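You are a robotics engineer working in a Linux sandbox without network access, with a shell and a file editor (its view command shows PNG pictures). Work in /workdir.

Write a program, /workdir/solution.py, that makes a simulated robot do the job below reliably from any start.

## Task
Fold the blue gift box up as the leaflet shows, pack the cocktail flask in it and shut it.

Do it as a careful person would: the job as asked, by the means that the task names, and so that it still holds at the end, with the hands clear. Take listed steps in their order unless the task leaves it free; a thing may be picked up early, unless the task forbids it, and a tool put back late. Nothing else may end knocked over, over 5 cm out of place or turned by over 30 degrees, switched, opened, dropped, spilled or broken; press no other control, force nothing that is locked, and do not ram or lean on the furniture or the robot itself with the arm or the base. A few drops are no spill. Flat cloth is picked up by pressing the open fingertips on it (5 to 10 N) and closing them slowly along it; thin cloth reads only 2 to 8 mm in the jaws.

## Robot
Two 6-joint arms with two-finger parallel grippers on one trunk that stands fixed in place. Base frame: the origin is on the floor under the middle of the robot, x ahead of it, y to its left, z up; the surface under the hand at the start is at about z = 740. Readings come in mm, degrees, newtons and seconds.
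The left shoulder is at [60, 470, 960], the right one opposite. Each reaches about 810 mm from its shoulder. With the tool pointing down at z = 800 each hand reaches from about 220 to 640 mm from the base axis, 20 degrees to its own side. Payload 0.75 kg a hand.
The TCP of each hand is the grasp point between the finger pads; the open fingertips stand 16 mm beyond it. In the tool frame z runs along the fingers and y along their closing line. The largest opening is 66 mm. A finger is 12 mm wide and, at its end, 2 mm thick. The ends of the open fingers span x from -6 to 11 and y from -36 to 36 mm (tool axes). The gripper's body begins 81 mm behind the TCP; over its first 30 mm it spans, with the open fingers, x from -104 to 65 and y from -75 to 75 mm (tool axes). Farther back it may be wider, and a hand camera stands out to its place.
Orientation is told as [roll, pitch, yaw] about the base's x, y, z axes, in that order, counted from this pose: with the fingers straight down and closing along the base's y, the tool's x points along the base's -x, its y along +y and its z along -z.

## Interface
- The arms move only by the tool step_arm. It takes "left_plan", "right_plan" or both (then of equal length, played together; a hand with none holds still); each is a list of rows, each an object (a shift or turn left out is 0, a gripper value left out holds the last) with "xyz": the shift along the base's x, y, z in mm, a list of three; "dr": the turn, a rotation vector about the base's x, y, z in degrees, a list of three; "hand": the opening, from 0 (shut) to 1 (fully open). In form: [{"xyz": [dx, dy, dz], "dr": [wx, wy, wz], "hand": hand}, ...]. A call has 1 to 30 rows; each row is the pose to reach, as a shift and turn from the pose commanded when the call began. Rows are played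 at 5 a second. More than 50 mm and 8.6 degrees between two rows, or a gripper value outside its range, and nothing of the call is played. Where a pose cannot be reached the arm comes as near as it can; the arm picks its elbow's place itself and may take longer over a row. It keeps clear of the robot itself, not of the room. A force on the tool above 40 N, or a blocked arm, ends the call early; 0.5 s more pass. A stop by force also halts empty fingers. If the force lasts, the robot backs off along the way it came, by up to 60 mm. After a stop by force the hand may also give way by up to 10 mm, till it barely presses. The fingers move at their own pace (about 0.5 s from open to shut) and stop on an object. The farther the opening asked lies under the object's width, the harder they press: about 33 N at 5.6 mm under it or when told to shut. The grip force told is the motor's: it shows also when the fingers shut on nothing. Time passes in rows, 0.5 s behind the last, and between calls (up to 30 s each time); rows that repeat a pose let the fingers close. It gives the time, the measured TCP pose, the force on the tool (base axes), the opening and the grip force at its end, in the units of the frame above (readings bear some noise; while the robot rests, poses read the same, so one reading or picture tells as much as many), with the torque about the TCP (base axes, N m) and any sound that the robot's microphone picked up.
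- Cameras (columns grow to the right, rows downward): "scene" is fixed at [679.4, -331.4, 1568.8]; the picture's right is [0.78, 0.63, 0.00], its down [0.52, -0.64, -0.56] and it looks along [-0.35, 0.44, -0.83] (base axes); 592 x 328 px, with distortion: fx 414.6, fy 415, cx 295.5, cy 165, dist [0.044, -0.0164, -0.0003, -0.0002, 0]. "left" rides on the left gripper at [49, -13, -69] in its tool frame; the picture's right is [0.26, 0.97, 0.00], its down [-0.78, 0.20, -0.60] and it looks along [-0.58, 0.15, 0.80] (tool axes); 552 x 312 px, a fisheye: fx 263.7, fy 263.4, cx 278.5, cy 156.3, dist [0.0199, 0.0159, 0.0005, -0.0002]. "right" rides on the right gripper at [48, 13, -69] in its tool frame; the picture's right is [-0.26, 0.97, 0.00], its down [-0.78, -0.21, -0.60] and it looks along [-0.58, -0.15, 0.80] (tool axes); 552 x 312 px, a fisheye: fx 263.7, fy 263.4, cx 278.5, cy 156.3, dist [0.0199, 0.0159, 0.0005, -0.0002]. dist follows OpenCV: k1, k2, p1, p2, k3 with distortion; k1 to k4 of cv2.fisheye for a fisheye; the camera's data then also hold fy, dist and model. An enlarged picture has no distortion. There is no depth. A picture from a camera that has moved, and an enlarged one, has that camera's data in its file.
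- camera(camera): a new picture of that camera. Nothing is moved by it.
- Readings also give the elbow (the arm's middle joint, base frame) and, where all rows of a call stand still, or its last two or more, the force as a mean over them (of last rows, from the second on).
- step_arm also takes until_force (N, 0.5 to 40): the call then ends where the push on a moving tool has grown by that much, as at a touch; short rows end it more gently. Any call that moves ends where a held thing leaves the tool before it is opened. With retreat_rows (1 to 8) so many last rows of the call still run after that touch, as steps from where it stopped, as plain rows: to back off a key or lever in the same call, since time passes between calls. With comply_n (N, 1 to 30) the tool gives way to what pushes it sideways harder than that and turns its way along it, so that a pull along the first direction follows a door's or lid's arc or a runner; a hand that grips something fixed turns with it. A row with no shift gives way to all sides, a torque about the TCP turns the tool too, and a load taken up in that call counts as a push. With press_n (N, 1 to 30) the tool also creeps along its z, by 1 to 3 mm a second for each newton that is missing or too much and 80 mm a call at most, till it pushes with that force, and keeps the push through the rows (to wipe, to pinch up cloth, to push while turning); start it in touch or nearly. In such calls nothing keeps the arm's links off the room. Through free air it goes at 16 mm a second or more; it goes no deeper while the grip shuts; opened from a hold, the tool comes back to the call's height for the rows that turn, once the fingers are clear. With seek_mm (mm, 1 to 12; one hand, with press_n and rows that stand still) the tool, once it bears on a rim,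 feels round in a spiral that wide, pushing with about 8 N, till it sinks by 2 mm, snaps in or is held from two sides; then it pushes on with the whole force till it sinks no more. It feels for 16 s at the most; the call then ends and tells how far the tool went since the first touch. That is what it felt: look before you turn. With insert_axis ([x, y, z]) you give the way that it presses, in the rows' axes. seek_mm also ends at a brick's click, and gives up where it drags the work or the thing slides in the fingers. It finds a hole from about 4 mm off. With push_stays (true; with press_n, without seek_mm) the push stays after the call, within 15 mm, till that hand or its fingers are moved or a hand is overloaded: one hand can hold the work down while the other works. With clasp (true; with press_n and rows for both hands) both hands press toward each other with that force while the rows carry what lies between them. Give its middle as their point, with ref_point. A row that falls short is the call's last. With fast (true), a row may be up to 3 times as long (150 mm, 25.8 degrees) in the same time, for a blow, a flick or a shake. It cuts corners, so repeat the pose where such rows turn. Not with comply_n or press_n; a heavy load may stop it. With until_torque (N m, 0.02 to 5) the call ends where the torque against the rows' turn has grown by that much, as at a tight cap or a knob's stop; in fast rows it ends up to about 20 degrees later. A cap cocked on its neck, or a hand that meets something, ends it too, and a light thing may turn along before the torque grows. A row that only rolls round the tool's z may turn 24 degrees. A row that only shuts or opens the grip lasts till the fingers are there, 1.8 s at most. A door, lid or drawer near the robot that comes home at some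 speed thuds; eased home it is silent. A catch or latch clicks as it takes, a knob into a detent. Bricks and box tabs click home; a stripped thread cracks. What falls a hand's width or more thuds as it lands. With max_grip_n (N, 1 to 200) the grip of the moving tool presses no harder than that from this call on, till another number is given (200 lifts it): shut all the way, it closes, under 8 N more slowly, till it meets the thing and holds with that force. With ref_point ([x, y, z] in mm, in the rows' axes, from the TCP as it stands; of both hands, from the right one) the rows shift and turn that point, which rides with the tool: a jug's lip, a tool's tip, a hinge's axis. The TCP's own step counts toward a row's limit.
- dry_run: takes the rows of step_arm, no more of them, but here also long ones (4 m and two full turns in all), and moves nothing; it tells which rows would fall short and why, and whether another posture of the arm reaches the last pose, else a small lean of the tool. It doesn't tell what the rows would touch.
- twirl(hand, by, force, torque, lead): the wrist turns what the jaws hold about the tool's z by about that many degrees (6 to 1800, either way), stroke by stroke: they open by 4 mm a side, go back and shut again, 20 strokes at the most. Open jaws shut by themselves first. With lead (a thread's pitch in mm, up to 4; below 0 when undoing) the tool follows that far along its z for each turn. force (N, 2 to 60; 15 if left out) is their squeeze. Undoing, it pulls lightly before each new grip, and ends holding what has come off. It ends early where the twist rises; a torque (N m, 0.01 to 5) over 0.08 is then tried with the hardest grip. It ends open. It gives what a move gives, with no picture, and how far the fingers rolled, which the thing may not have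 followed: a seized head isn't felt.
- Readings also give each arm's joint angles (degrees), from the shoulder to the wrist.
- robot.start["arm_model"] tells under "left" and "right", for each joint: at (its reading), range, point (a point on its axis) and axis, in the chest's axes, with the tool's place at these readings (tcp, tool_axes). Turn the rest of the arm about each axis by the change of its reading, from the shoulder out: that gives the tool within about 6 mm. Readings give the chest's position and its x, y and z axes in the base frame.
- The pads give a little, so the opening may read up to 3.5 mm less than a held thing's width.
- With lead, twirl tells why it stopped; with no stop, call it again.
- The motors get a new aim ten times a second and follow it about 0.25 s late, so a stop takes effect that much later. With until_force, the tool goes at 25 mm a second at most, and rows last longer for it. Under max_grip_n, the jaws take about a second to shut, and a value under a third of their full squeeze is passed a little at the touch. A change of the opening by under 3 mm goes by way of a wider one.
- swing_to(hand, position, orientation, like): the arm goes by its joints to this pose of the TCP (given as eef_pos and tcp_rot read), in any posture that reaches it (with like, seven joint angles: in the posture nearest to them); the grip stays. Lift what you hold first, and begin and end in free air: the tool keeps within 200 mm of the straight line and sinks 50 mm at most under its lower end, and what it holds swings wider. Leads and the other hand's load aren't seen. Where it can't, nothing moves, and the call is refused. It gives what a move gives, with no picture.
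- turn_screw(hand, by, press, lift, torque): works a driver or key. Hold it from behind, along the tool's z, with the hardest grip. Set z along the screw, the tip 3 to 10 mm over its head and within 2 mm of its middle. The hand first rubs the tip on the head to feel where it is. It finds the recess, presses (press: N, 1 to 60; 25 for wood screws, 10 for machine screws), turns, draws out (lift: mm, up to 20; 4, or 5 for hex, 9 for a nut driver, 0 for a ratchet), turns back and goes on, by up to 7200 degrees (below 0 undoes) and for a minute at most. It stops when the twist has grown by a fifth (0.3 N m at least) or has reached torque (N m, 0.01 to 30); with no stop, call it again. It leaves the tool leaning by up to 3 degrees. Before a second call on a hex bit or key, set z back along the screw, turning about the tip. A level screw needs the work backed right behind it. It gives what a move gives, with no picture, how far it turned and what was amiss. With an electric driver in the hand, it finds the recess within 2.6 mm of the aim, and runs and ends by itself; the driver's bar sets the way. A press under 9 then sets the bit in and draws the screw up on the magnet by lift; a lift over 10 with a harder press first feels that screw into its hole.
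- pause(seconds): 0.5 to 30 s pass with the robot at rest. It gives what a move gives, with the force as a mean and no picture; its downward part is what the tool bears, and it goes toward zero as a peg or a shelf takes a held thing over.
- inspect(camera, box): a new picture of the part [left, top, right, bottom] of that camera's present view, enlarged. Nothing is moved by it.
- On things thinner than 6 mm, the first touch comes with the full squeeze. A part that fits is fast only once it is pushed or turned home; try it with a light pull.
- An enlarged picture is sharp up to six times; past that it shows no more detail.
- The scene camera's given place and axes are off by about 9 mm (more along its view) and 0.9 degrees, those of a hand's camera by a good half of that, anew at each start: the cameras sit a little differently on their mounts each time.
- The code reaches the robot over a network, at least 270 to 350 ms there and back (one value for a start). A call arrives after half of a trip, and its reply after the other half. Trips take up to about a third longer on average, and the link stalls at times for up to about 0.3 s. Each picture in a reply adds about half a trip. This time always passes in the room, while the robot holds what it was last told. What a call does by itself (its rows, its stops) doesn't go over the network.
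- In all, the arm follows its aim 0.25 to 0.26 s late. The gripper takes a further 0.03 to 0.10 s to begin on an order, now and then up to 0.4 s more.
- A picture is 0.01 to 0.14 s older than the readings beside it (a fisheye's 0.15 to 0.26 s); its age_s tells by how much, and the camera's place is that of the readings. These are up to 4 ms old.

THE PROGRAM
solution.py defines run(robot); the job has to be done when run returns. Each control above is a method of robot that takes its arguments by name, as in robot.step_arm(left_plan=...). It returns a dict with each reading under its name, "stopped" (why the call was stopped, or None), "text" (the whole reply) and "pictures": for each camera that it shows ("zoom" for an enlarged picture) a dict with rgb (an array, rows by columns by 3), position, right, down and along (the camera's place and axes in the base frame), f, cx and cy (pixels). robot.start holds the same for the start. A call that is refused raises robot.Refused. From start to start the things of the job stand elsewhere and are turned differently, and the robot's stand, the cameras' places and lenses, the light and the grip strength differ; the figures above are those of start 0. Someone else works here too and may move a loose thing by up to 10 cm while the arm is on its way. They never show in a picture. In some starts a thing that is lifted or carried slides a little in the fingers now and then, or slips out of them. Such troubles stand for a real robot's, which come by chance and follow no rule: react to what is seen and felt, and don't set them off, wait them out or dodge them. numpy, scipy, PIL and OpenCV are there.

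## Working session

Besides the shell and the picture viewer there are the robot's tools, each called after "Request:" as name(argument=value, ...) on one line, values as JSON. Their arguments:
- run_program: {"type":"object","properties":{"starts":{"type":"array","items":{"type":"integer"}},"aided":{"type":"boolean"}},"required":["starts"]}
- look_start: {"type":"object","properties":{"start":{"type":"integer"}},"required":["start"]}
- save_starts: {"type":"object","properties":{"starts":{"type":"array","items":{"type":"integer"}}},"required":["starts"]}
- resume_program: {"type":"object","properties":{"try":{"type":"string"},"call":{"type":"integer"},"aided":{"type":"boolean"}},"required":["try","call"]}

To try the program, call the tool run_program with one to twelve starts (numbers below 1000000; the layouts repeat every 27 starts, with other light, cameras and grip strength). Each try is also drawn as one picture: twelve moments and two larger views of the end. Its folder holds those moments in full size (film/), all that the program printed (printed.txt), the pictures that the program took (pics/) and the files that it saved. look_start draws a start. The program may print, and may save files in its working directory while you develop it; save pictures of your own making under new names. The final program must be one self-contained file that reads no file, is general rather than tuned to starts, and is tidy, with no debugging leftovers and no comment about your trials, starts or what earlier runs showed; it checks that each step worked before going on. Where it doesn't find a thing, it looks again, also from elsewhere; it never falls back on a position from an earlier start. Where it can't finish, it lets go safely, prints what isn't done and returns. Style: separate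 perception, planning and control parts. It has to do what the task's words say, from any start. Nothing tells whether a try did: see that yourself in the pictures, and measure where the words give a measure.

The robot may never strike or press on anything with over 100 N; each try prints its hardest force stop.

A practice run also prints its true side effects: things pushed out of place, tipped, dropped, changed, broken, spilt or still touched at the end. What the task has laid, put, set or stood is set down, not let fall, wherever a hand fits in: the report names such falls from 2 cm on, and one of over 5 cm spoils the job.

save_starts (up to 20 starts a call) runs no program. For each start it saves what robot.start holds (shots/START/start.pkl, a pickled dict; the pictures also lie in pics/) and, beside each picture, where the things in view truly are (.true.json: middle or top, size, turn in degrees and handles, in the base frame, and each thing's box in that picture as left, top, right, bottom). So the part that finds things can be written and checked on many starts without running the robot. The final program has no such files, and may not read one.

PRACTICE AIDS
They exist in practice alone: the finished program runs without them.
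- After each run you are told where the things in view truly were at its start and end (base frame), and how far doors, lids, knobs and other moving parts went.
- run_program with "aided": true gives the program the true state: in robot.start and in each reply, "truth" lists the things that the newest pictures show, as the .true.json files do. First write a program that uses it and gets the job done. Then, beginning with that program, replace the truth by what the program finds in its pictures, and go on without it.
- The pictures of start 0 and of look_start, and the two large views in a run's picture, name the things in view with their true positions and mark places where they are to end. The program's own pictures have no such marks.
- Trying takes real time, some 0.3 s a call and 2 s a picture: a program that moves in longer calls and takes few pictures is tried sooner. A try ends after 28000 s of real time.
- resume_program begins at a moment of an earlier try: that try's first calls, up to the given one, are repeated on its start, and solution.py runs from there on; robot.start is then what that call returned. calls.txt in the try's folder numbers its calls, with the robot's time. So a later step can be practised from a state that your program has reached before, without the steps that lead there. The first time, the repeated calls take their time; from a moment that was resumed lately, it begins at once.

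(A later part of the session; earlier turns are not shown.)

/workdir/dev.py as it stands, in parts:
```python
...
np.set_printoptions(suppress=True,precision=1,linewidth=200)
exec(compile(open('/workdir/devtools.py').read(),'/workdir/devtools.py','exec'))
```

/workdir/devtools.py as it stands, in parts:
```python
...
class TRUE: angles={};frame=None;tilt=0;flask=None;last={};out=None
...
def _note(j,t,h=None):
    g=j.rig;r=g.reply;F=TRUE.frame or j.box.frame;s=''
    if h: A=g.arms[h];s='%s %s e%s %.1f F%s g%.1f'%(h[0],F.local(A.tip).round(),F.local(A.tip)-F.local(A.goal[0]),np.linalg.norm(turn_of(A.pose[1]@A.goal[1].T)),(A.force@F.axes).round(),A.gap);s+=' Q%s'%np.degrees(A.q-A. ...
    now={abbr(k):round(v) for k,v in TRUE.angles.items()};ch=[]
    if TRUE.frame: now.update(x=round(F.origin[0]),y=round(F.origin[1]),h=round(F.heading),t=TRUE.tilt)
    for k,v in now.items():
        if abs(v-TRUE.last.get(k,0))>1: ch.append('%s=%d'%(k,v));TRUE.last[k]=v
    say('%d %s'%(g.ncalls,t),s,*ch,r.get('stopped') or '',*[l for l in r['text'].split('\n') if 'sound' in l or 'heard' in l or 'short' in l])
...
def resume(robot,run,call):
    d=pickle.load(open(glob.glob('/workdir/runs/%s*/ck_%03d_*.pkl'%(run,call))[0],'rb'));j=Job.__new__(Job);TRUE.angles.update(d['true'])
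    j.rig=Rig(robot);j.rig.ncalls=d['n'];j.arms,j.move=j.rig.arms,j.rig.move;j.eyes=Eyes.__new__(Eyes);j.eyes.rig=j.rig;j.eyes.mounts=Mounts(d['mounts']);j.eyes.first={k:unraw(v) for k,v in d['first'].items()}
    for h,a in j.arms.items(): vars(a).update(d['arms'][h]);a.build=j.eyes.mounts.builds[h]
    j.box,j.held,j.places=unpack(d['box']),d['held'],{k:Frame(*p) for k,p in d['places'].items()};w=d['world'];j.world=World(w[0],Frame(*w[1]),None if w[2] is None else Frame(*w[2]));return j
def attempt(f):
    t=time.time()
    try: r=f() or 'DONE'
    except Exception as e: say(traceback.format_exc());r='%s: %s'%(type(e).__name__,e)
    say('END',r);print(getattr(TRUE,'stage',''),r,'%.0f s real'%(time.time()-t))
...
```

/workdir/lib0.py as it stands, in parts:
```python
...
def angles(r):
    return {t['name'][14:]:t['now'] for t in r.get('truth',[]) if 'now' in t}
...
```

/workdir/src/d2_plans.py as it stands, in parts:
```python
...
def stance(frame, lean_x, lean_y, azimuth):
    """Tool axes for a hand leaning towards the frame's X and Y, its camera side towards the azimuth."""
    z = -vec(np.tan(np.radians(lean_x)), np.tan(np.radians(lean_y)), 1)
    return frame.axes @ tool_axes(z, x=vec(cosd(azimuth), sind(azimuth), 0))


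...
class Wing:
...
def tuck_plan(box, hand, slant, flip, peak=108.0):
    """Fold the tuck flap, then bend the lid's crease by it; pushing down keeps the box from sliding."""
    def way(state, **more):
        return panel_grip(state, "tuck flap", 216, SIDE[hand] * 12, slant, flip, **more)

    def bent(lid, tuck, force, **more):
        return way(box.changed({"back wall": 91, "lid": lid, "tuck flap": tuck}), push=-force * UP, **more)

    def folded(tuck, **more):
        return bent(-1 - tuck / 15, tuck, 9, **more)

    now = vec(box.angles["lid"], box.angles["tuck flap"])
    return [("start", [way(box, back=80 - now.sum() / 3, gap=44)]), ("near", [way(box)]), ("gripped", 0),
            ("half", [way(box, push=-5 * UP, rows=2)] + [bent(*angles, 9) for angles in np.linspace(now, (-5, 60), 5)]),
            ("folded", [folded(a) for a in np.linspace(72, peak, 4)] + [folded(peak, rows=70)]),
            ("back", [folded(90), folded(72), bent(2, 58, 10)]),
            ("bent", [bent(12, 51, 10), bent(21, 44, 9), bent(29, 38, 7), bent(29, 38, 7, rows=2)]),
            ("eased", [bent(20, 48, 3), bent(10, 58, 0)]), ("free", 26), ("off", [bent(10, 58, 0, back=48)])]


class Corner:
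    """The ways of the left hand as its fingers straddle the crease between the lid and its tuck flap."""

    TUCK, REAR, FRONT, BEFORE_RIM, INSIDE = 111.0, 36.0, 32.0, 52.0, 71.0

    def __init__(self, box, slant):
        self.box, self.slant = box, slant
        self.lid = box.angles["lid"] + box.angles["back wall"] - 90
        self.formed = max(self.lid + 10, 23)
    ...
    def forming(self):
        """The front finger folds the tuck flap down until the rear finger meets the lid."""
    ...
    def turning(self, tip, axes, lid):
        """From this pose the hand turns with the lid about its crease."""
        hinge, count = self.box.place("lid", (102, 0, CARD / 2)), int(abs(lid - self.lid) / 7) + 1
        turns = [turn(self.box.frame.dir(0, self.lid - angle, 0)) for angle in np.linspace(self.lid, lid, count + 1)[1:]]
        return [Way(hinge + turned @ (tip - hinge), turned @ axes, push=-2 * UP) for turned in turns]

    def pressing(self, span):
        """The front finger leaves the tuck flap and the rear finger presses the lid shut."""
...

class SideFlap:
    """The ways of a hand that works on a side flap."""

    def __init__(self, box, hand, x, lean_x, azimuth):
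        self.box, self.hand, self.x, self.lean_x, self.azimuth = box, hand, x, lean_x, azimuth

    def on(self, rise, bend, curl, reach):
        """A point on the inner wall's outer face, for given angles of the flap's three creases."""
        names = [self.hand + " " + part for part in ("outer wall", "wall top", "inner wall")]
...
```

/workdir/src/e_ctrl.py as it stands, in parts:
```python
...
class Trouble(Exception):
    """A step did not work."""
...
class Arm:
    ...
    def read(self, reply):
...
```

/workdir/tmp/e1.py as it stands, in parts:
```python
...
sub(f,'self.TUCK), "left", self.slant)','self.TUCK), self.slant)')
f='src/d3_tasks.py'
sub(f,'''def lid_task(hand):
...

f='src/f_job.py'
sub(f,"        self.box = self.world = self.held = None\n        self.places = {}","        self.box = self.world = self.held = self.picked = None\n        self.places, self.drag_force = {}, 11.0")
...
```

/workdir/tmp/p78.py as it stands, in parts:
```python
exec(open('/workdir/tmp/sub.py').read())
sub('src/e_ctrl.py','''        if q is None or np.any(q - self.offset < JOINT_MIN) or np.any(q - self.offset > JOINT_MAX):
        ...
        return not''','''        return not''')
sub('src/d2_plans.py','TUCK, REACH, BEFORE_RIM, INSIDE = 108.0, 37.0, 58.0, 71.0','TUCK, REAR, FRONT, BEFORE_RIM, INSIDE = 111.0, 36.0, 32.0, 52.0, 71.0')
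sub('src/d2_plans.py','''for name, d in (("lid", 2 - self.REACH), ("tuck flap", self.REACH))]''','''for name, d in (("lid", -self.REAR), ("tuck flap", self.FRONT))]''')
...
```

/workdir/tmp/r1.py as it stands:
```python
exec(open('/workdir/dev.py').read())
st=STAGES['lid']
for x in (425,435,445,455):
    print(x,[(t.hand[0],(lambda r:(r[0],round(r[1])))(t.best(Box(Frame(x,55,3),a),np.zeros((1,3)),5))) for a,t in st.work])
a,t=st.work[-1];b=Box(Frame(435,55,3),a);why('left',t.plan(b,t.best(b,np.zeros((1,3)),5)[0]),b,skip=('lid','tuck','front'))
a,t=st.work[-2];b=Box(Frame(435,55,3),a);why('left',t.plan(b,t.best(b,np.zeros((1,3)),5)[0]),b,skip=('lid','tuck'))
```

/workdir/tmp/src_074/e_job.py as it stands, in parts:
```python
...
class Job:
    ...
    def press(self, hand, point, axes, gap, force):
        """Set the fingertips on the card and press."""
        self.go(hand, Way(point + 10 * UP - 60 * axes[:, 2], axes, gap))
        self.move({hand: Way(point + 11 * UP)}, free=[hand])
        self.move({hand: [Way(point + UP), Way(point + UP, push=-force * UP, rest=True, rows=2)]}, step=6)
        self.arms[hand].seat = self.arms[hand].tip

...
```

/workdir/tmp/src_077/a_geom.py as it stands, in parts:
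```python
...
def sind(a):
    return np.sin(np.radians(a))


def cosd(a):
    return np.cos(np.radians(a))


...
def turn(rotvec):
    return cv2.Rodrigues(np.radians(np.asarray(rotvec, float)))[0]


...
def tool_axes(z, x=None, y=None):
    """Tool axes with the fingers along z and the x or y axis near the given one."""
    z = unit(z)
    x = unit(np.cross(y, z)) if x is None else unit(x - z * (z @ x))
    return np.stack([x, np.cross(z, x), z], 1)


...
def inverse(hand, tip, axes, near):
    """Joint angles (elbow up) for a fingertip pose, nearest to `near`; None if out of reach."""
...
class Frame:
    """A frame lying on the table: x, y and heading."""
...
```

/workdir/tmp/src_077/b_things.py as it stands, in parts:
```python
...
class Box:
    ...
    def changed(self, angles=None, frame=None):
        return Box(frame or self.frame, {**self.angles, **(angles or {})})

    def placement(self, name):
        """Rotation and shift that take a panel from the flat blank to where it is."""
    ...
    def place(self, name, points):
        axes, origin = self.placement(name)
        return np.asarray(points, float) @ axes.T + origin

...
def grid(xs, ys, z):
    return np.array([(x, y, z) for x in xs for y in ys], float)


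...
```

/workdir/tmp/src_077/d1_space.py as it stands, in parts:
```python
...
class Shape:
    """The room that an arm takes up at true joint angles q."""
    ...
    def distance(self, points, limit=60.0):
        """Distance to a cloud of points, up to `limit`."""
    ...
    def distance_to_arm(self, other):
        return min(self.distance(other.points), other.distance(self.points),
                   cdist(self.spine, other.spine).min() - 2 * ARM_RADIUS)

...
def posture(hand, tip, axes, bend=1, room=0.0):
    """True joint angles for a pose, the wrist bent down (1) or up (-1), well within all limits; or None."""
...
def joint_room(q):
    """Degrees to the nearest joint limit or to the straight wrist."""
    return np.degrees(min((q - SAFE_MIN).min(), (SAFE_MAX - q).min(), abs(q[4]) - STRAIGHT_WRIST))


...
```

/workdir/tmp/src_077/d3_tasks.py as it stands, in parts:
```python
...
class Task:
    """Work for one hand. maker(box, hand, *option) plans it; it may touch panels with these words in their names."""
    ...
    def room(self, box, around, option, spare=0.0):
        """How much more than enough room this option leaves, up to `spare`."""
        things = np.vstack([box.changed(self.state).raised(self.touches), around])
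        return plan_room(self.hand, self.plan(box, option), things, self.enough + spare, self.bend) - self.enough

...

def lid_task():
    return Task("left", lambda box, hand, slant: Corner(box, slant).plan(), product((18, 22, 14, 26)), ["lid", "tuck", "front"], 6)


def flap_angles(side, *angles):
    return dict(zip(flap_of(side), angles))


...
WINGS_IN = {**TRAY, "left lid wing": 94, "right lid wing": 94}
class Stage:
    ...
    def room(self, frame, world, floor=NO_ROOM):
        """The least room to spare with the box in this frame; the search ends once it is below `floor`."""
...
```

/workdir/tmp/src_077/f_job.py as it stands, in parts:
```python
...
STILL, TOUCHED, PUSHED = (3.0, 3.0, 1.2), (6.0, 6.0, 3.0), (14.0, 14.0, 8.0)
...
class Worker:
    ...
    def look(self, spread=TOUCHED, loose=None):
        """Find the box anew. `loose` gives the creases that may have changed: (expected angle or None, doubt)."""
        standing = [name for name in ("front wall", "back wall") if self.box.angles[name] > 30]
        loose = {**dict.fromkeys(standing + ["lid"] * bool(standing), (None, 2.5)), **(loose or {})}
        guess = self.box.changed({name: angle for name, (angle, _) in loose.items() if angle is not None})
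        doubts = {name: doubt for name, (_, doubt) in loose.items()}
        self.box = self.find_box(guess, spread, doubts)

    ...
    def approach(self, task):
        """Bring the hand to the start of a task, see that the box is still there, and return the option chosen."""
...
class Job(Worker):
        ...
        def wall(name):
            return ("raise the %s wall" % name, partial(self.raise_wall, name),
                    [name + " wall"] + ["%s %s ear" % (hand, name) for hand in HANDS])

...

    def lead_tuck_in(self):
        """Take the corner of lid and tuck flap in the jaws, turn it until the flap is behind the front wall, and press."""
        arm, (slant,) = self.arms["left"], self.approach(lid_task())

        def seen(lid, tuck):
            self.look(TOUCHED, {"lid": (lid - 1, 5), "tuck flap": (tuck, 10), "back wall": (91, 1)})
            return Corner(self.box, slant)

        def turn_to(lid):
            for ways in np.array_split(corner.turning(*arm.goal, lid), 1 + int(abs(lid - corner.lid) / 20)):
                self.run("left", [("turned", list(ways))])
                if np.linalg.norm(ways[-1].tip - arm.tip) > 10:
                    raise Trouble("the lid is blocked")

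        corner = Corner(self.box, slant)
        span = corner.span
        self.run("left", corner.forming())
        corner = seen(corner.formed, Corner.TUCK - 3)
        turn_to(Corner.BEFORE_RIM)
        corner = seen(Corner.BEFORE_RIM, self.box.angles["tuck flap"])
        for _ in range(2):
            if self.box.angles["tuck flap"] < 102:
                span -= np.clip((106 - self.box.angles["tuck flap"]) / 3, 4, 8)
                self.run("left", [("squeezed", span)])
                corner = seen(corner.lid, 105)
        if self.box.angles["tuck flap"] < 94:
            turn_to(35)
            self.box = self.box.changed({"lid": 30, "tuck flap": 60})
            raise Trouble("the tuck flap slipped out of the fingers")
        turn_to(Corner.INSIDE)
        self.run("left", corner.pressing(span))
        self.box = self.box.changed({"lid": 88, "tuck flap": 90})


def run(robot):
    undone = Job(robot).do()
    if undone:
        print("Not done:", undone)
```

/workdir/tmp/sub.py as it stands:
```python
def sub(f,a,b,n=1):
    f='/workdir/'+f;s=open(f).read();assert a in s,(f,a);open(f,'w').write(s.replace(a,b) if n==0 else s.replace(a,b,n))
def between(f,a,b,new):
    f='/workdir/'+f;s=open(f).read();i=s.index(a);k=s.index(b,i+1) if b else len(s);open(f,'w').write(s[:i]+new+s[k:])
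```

```bash
cd /workdir
cat > tmp/p78b.py <<'EOF'
exec(open('/workdir/tmp/sub.py').read())
between('src/f_job.py','    def lead_tuck_in(self):','\n\ndef run(robot)','''    def lead_tuck_in(self):
        """Take the corner of lid and tuck flap in the jaws, turn it until the flap is behind the front wall, and press."""
        arm, (slant,) = self.arms["left"], self.approach(lid_task())

        def seen(lid, tuck):
            self.look(TOUCHED, {"lid": (lid - 1, 9), "tuck flap": (tuck, 12), "back wall": (91, 1)})
            return Corner(self.box, slant)

        def turn_to(lid):
            ways = corner.turning(*arm.goal, lid)
            self.run("left", [("turned", ways)])
            if np.linalg.norm(ways[-1].tip - arm.tip) > 10:
                raise Trouble("the lid is blocked")

        corner = Corner(self.box, slant)
        span = corner.span
        self.run("left", corner.forming())
        corner = seen(corner.formed, Corner.TUCK - 3)
        turn_to(Corner.BEFORE_RIM)
        corner = seen(Corner.BEFORE_RIM, self.box.angles["tuck flap"])
        if self.box.angles["tuck flap"] < 96:
            turn_to(35)
            raise Trouble("the tuck flap slipped out of the fingers")
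        turn_to(Corner.INSIDE)
        self.run("left", corner.pressing(span))
        self.box = self.box.changed({"lid": 88, "tuck flap": 90})
''')
sub('src/d2_plans.py','''            ("eased", [bent(20, 48, 3), bent(10, 58, 0)]), ("free", 26), ("off", [bent(10, 58, 0, back=48)])]''',
'''            ("eased", [bent(18, 48, 3), bent(5, 58, 1)]), ("free", 26), ("off", [bent(7, 58, 0, back=48)])]''')
sub('devtools.py',"A.gap);s+=","A.gap);s+='/%.1f'%r.get(h+'_finger_force',0) if TRUE.__dict__.get('stage')=='shut_lid' else '';s+=")
EOF
python3 tmp/p78b.py
cat > solution.py <<'EOF'
exec(open('/workdir/dev.py').read())
def run(robot):
    j=resume(robot,'077_start18',473)
    attempt(j.shut_lid)
EOF
python3 tmp/r1.py | cut -c1-200
```

```text
425 [('l', ((-19, 0), 5)), ('r', ((-19, 0), 5)), ('r', ((50, 90), 5)), ('l', ((50, 90), 5)), ('l', ((24, -1), 1)), ('l', ((18,), 5))]
435 [('l', ((-19, 0), 5)), ('r', ((-19, 0), 5)), ('r', ((50, 90), 5)), ('l', ((50, 90), 5)), ('l', ((24, -1), 1)), ('l', ((22,), 3))]
445 [('l', ((-19, 0), 5)), ('r', ((-19, 0), 5)), ('r', ((50, 90), 5)), ('l', ((50, 90), 5)), ('l', ((24, -1), 1)), ('l', ((22,), 4))]
455 [('l', ((-19, 0), 5)), ('r', ((-19, 0), 5)), ('r', ((50, 90), 5)), ('l', ((50, 90), 5)), ('l', ((24, -1), 1)), ('l', ((26,), -1))]
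   folded {'fw': 4, 'lfe': 6, 'low': 4, 'lwt': 3, 'liw': 3} 
   folded {'fw': 4, 'lfe': 6, 'low': 4, 'lwt': 3, 'liw': 3} 
```

Request:
resume_program(try="077_start18", call=473, aided=true)

```text
start 18: the program ran to its end; ended at 956 s after 37 calls; force stops 0; side effects: w box flap is still touched; picture: runs/078_start18/film.png
truly, at the start (base frame, mm): blue gift box middle [293.0, 114.0, 741.0], turned -71.0 degrees; cocktail flask middle [450.0, -79.0, 752.0], turned -98.0 degrees; blue gift box inside top [297.0, 115.0, 743.0], turned -71.0 degrees; blue gift box right inner wall middle [350.0, -47.0, 741.0], turned to 0.0 degrees (shut 90.0, open 0.0); blue gift box right wall top middle [340.0, -21.0, 741.0], turned to -0.0 degrees (shut 90.0, open 0.0); blue gift box right outer wall middle [331.0, 6.0, 741.0], turned to -0.0 degrees (shut 90.0, open 0.0); blue gift box right front ear middle [257.0, -13.0, 741.0], turned to -0.0 degrees (shut 90.0, open 0.0); blue gift box right back ear middle [400.0, 38.0, 741.0], turned to 0.0 degrees (shut 90.0, open 0.0); blue gift box right lid wing middle [469.0, 75.0, 741.0], turned to 0.0 degrees (shut 90.0, open 0.0); blue gift box left lid wing middle [406.0, 255.0, 741.0], turned to 0.0 degrees (shut 90.0, open 0.0); blue gift box front wall middle [221.0, 88.0, 741.0], turned to 0.0 degrees (shut 90.0, open 0.0); blue gift box back wall middle [366.0, 139.0, 741.0], turned to -0.0 degrees (shut 90.0, open 0.0); blue gift box left back ear middle [328.0, 240.0, 741.0], turned to 0.0 degrees (shut 90.0, open 0.0); blue gift box tuck flap middle [504.0, 188.0, 741.0], turned to -0.0 degrees (shut 90.0, open 0.0); blue gift box lid middle [437.0, 164.0, 741.0], turned to -0.0 degrees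 (shut 90.0, open 0.0); blue gift box left inner wall middle [236.0, 275.0, 741.0], turned to 0.0 degrees (shut 90.0, open 0.0)
truly, at the end (base frame, mm): blue gift box middle [448.0, 56.0, 741.0], turned -88.0 degrees; cocktail flask middle [454.0, 56.0, 754.0], turned -87.0 degrees; blue gift box inside top [452.0, 56.0, 743.0], turned -88.0 degrees; blue gift box tuck flap middle [415.0, 54.0, 857.0], turned to 81.2 degrees (shut 90.0, open 0.0); blue gift box lid middle [466.0, 56.0, 831.0], turned to 38.7 degrees (shut 90.0, open 0.0); blue gift box left lid wing middle [449.0, 130.0, 820.0], turned to 99.2 degrees (shut 90.0, open 0.0); blue gift box right lid wing middle [455.0, -18.0, 820.0], turned to 98.9 degrees (shut 90.0, open 0.0); blue gift box left wall top middle [445.0, 141.0, 793.0], turned to 84.9 degrees (shut 90.0, open 0.0); blue gift box front wall middle [394.0, 54.0, 767.0], turned to 84.0 degrees (shut 90.0, open 0.0); blue gift box right wall top middle [452.0, -29.0, 793.0], turned to 86.5 degrees (shut 90.0, open 0.0); blue gift box back wall middle [499.0, 58.0, 767.0], turned to 91.5 degrees (shut 90.0, open 0.0); blue gift box left inner wall middle [445.0, 137.0, 768.0], turned to 94.3 degrees (shut 90.0, open 0.0); blue gift box left front ear middle [413.0, 139.0, 768.0], turned to 89.4 degrees (shut 90.0, open 0.0); blue gift box left outer wall middle [445.0, 144.0, 767.0], turned to 89.5 degrees (shut 90.0, open 0.0); blue gift box right inner wall middle [452.0, -26.0, 768.0], turned to 92.7 degrees (shut 90.0, open 0.0); blue gift box right front ear middle [420.0, -31.0, 768.0], turned to 89.4 degrees (shut 90.0, open 0.0)
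truly, parts that move: blue gift box right inner wall turns from 90 (shut) to 0 (open) degrees: 0 at the start, 0 to 110.8 on the way, 92.7 at the end; blue gift box right wall top turns from 90 (shut) to 0 (open) degrees: -0 at the start, -0.5 to 98 on the way, 86.5 at the end; blue gift box right outer wall turns from 90 (shut) to 0 (open) degrees: -0 at the start, -0.6 to 94.9 on the way, 89.4 at the end; blue gift box right front ear turns from 90 (shut) to 0 (open) degrees: -0 at the start, -14.1 to 148.5 on the way, 89.4 at the end; blue gift box right back ear turns from 90 (shut) to 0 (open) degrees: 0 at the start, -6.6 to 131.5 on the way, 89.4 at the end; blue gift box right lid wing turns from 90 (shut) to 0 (open) degrees: 0 at the start, 0 to 172 on the way, 98.9 at the end; blue gift box left lid wing turns from 90 (shut) to 0 (open) degrees: 0 at the start, -0.8 to 172 on the way, 99.2 at the end; blue gift box front wall turns from 90 (shut) to 0 (open) degrees: 0 at the start, 0 to 140.8 on the way, 84 at the end
shut_lid Trouble: the tuck flap slipped out of the fingers 156 s real
```

```bash
cd /workdir && cat > tmp/lg.sh <<'EOF'
d=$(ls -dt /workdir/runs/*/ | head -${2:-1} | tail -1); echo $d; awk -v p="${1:-==}" '$0~p{c=1} c' $d/log.txt | sed -e 's/stopped in row.*hand): /STOP /' -e 's/; the comm.*//' -e 's/  */ /g' -e 's/\[ /[/g' -e 's/\. / /g' -e 's/\.\]/]/g' | cut -c1-170
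EOF
sh tmp/lg.sh ' bent '
```

```text
/workdir/runs/078_start18/
486 bent l [-19 12 136] e[-4.5 -0.5 -8 ] 1.2 F[2 -3 8] g2.0/28.9 tf=31 l=36 
487 eased l [24 12 155] e[-0.3 -0.5 -2.2] 0.1 F[-1 1 -0] g2.0/28.8 tf=54 l=10 
488 free l [26 12 156] e[0.9 -0.4 -1.5] 0.3 F[-0 -2 -4] g26.0/0.0 l=12 
489 off l [-19 25 175] e[1.4 -1.9 0.2] 0.2 F[4 -7 -5] g26.0/0.1 
494 LOOK slr [-0.6 -0.1 -0.1] fw+2 bw+0 l-1 tf+1 2.3s 
494 (18,) room 5 
498 LOOK slr [-0.8 0.3 -0.2] fw+1 bw+0 l-0 0.5s 
499 start l [30 14 201] e[-0.5 0.2 0.5] 0.2 F[-11 10 -4] g42.0/0.0 
500 near l [24 3 164] e[3.4 0.7 -0.5] 0.4 F[2 -2 3] g42.0/0.2 
501 down l [8 0 132] e[-0.4 -0.3 -1.2] 0.4 F[10 -8 2] g42.2/0.6 tf=92 l=22 
502 formed l [-4 0 118] e[-2.5 -1.6 -1.4] 0.5 F[-4 3 5] g42.5/1.6 tf=98 l=32 x=442 
505 LOOK slr [-1 0.4 0.1] fw+1 bw-1 l+1 tf-0 0.9s 
506 turned l [-23 -1 100] e[-0.3 -1.8 1.1] 0.2 F[7 -7 0] g39.8/2.0 tf=95 l=49 x=444 h=2 
509 LOOK slr [-1.5 0.2 0.2] fw+1 bw-1 l+2 tf+4 0.9s tf=90 
510 turned l [-13 -1 117] e[-3.9 -2.4 -2.1] 0.8 F[-12 9 2] g42.2/0.9 tf=81 l=39 x=448 
Traceback (most recent call last):
 File "/workdir/devtools.py", line 98, in attempt
 try: r=f() or 'DONE'
 ~^^
 File "/workdir/devtools.py", line 88, in g
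 say('== %s call %d t=%.0f'%(tag,j.rig.ncalls,j.rig.t));TRUE.stage=tag;return f(j,*a)
 ~^^^^^^
 File "/workdir/src/f_job.py", line 595, in shut_lid
 self.lead_tuck_in()
 ~~~~~~~~~~~~~~~~~^^
 File "/workdir/src/f_job.py", line 633, in lead_tuck_in
 raise Trouble("the tuck flap slipped out of the fingers")
<run_path>.Trouble: the tuck flap slipped out of the fingers

END Trouble: the tuck flap slipped out of the fingers
```

```bash
cd /workdir && cat solution.py && ls runs | tail -3
```

```text
exec(open('/workdir/dev.py').read())
def run(robot):
    j=resume(robot,'077_start18',473)
    attempt(j.shut_lid)
077_start7
077_start9
078_start18
```

```bash
cd /workdir
cat > tmp/p78c.py <<'EOF'
exec(open('/workdir/tmp/sub.py').read())
between('src/d2_plans.py','class Corner:','class SideFlap:','''def backstop_plan(box, hand, lean_x, lean_y, azimuth):
    """Set the shut fingers behind the end of the back wall, so that the box cannot slide away."""
    axes = stance(box.frame, lean_x, SIDE[hand] * lean_y, azimuth)

    def way(off, back=0.0, **more):
        return Way(box.frame(63 - 0.3 * lean_x + off, SIDE[hand] * 70, 30) - back * axes[:, 2], axes, 0, **more)

    return [("start", [way(16, 60)]), ("near", [way(14)]), ("behind", [way(0, rows=3)])]


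class Closing:
    """The ways of the left hand as its front finger bends the tuck flap and steers it behind the front wall."""

    SPAN, REACH, LEAN = 46.0, 31.0, -19.0
    TUCK, BEFORE_RIM, INSIDE = 110.0, 52.0, 71.0

    def __init__(self, box, across, slant):
        self.box, self.across, self.slant = box, across, slant
        self.now = vec(box.angles["lid"] + box.angles["back wall"] - 90, box.angles["tuck flap"])

    def state(self, lid, tuck):
        return self.box.changed({"back wall": 91, "lid": lid - 1, "tuck flap": tuck})

    def way(self, point, lean, finger, back=0.0, **more):
        """The rear (1) or the front (-1) fingertip is at the point."""
        frame = self.box.frame
        axes = frame.axes @ turn((0, lean, 0)) @ tool_axes(-vec(0, sind(self.slant), cosd(self.slant)), y=vec(1, 0, 0))
        edge_of_tip = 5.5 * sind(self.slant) * frame.dir(sind(lean), 0, cosd(lean))
        return Way(point - finger * axes[:, 1] * self.SPAN / 2 + edge_of_tip - back * axes[:, 2], axes, **more)

    def on_tuck(self, lid, tuck, shift=0.0, **more):
        state = self.state(lid, tuck)
        push = state.placement("tuck flap")[0][:, 2] * np.clip((tuck - 55) / 35, 0, 1.5)
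        return self.way(state.place("tuck flap", (202 + self.REACH, self.across, -0.5)) + shift, self.LEAN, -1, push=push, **more)

    def bending(self):
        """Lid and flap turn together at such rates that the finger does not slide on the card."""
        change = vec(self.BEFORE_RIM, self.TUCK) - self.now
        return [("start", [self.on_tuck(*self.now, 25 * UP, back=25, gap=self.SPAN)]), ("near", [self.on_tuck(*self.now, 7 * UP)]),
                ("bent", [self.on_tuck(*(self.now + change * (f, f * f))) for f in np.linspace(0, 1, 9)])]

    def steering(self, tip, *states):
        """From this place of the hand on, the flap is taken through these angles of lid and flap."""
        shift = tip - self.on_tuck(*self.now).tip
        return [self.on_tuck(*state, shift, rows=2) for state in states]

    def entering(self, tip):
        return self.steering(tip, (58, self.TUCK), (65, self.TUCK - 2), (self.INSIDE, self.TUCK - 5))

    def pressing(self):
        """The front finger leaves the tuck flap and the rear finger presses the lid shut."""
        def pressed(lid, lean, force, **more):
            return self.way(self.state(lid, 0).place("lid", (164, self.across, -0.5)), lean, 1, push=-force * UP, **more)

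        return [("loose", [pressed(74, -16, 3), pressed(78, -2, 5)]), ("shut", [pressed(84, 8, 6), pressed(90, 10, 9, rows=3)]),
                ("held", [pressed(90, 10, 9, rest=True, rows=28)]),
                ("off", [pressed(87, 10, 0, rows=3), pressed(87, 10, 0, back=70)])]

    def plan(self):
        return self.bending() + [("in", [self.on_tuck(self.INSIDE, self.TUCK - 5)])] + self.pressing()


''')
between('src/d3_tasks.py','def lid_task():','def flap_angles','''def backstop_task(hand):
    return Task(hand, backstop_plan, product((12, 6, 0), (45, 38, 52), (180, 0)), ["wall", "ear"], 3)


def lid_task():
    return Task("left", lambda box, hand, *option: Closing(box, *option).plan(), product((-40, -30, -20), (20, 26, 14)),
                ["lid", "tuck", "front"], 6)


''')
EOF
python3 tmp/p78c.py
cat > tmp/q5.py <<'EOF'
exec(open('/workdir/dev.py').read())
def shapes(hand,plan):
    q=None;gap=0;out=[]
    for n,ways in plan:
        for w in ways if isinstance(ways,list) else []:
            q=posture(hand,w.tip,w.axes) if q is None else inverse(hand,w.tip,w.axes,q);gap=gap if w.gap is None else w.gap
            if q is None: return None
            out.append((n,Shape(hand,q,gap),q))
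    return out
Z=np.zeros((1,3))
for p in ((435,55,3),(445,60,3),(425,45,0)):
  b=Box(Frame(*p),{**WINGS_IN,'lid':13,'tuck flap':55,'back wall':90});print(p)
  t=lid_task();print([(o,round(t.room(b,Z,o,30))) for o in t.options])
  LS=shapes('left',t.plan(b,(-40,20)))
  t=backstop_task('right')
  for o in product((12,6,0),(45,38,52),(180,0,150,120)):
    S=shapes('right',t.plan(b,o))
    if S is None: print(o,None,end='; ');continue
    d={}
    for n,s,q in LS: d[n]=min(d.get(n,99),s.distance_to_arm(S[-1][1]))
    print(o,round(t.room(b,Z,o,30)),'j%d'%min(joint_room(q) for _,_,q in S),'w%d'%S[-1][1].distance(b.place('back wall',grid(np.arange(52,103,2),np.arange(-88,0,2),0))),'a%d/%d'%(min(d['bent'],d['in']),min(d.values())),end='; ')
  print()
EOF
python3 tmp/q5.py
```

```text
(435, 55, 3)
[((-40, 20), 14), ((-40, 26), 6), ((-40, 14), 13), ((-30, 20), 13), ((-30, 26), 5), ((-30, 14), 14), ((-20, 20), 12), ((-20, 26), 4), ((-20, 14), 16)]
(12, 45, 180) -5 j0 w-4 a44/41; (12, 45, 0) None; (12, 45, 150) -4 j0 w-3 a51/43; (12, 45, 120) -3 j0 w-5 a50/48; (12, 38, 180) -102 j-4 w-4 a33/33; (12, 38, 0) None; (12, 38, 150) -102 j-4 w-5 a40/39; (12, 38, 120) -102 j-4 w-5 a41/38; (12, 52, 180) -3 j0 w-5 a55/46; (12, 52, 0) None; (12, 52, 150) -3 j0 w-4 a60/48; (12, 52, 120) -1 j0 w-5 a60/55; (6, 45, 180) -5 j3 w-5 a42/36; (6, 45, 0) None; (6, 45, 150) -4 j3 w-3 a48/41; (6, 45, 120) -3 j3 w-5 a47/44; (6, 38, 180) -6 j1 w-4 a30/30; (6, 38, 0) None; (6, 38, 150) -4 j1 w-5 a37/36; (6, 38, 120) -5 j1 w-5 a37/34; (6, 52, 180) -4 j3 w-5 a55/44; (6, 52, 0) None; (6, 52, 150) -3 j3 w-3 a58/47; (6, 52, 120) -1 j3 w-4 a56/54; (0, 45, 180) -6 j6 w-5 a39/33; (0, 45, 0) None; (0, 45, 150) -3 j6 w-4 a46/40; (0, 45, 120) -2 j6 w-5 a43/41; (0, 38, 180) -7 j5 w-4 a26/26; (0, 38, 0) None; (0, 38,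 150) -4 j5 w-5 a34/33; (0, 38, 120) -5 j5 w-5 a33/30; (0, 52, 180) -4 j5 w-5 a52/42; (0, 52, 0) -4 j-2 w-5 a54/46; (0, 52, 150) -3 j5 w-3 a57/46; (0, 52, 120) 0 j5 w-4 a53/51; 
(445, 60, 3)
[((-40, 20), 14), ((-40, 26), 6), ((-40, 14), 12), ((-30, 20), 13), ((-30, 26), 5), ((-30, 14), 14), ((-20, 20), 12), ((-20, 26), 4), ((-20, 14), 15)]
(12, 45, 180) -102 j-5 w-4 a44/41; (12, 45, 0) None; (12, 45, 150) -102 j-5 w-3 a51/43; (12, 45, 120) -102 j-5 w-5 a50/48; (12, 38, 180) None; (12, 38, 0) None; (12, 38, 150) None; (12, 38, 120) None; (12, 52, 180) -102 j-3 w-5 a55/46; (12, 52, 0) None; (12, 52, 150) -102 j-3 w-4 a60/48; (12, 52, 120) -102 j-3 w-5 a60/55; (6, 45, 180) -5 j0 w-5 a42/36; (6, 45, 0) None; (6, 45, 150) -4 j0 w-3 a48/41; (6, 45, 120) -3 j0 w-5 a47/44; (6, 38, 180) -6 j-2 w-4 a30/30; (6, 38, 0) None; (6, 38, 150) -4 j-2 w-5 a37/36; (6, 38, 120) -5 j-2 w-5 a37/34; (6, 52, 180) -4 j0 w-5 a55/44; (6, 52, 0) None; (6, 52, 150) -3 j0 w-3 a58/47; (6, 52, 120) -1 j0 w-4 a56/54; (0, 45, 180) -6 j3 w-5 a39/33; (0, 45, 0) None; (0, 45, 150) -3 j3 w-4 a46/40; (0, 45, 120) -2 j3 w-5 a43/41; (0, 38, 180) -7 j2 w-4 a26/26; (0, 38, 0) None; (0, 38, 150) -4 j2 w-5 a34/33; (0, 38, 120) -5 j2 w-5 a33/30; (0, 52, 180) -4 j3 w-5 a52/42; (0, 52, 0) None; (0, 52, 150) -3 j3 w-3 a57/46; (0, 52, 120) 0 j3 w-4 a53/51; 
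(425, 45, 0)
[((-40, 20), 14), ((-40, 26), 6), ((-40, 14), 12), ((-30, 20), 13), ((-30, 26), 5), ((-30, 14), 14), ((-20, 20), 11), ((-20, 26), 4), ((-20, 14), 16)]
(12, 45, 180) -5 j6 w-4 a44/41; (12, 45, 0) None; (12, 45, 150) -4 j6 w-3 a51/43; (12, 45, 120) -3 j6 w-5 a50/48; (12, 38, 180) -6 j4 w-4 a33/33; (12, 38, 0) None; (12, 38, 150) -4 j4 w-5 a40/39; (12, 38, 120) -5 j4 w-5 a41/38; (12, 52, 180) -3 j6 w-5 a55/46; (12, 52, 0) None; (12, 52, 150) -3 j6 w-4 a60/48; (12, 52, 120) -1 j6 w-5 a60/55; (6, 45, 180) -5 j9 w-5 a42/36; (6, 45, 0) None; (6, 45, 150) -4 j9 w-3 a48/41; (6, 45, 120) -3 j9 w-5 a47/44; (6, 38, 180) -6 j8 w-4 a30/30; (6, 38, 0) None; (6, 38, 150) -4 j8 w-5 a37/36; (6, 38, 120) -5 j8 w-5 a37/34; (6, 52, 180) -4 j8 w-5 a55/44; (6, 52, 0) -4 j0 w-5 a55/46; (6, 52, 150) -3 j8 w-3 a58/47; (6, 52, 120) -1 j8 w-4 a56/54; (0, 45, 180) -6 j11 w-5 a39/33; (0, 45, 0) None; (0, 45, 150) -3 j11 w-4 a46/40; (0, 45, 120) -2 j11 w-5 a43/41; (0, 38, 180) -7 j11 w-4 a26/26; (0, 38, 0) None; (0, 38, 150) -4 j11 w-5 a34/33; (0, 38, 120) -5 j11 w-5 a33/30; (0, 52, 180) -4 j10 w-5 a52/42; (0, 52, 0) -4 j3 w-5 a54/46; (0, 52, 150) -3 j10 w-3 a57/46; (0, 52, 120) 0 j10 w-4 a53/51; 
```

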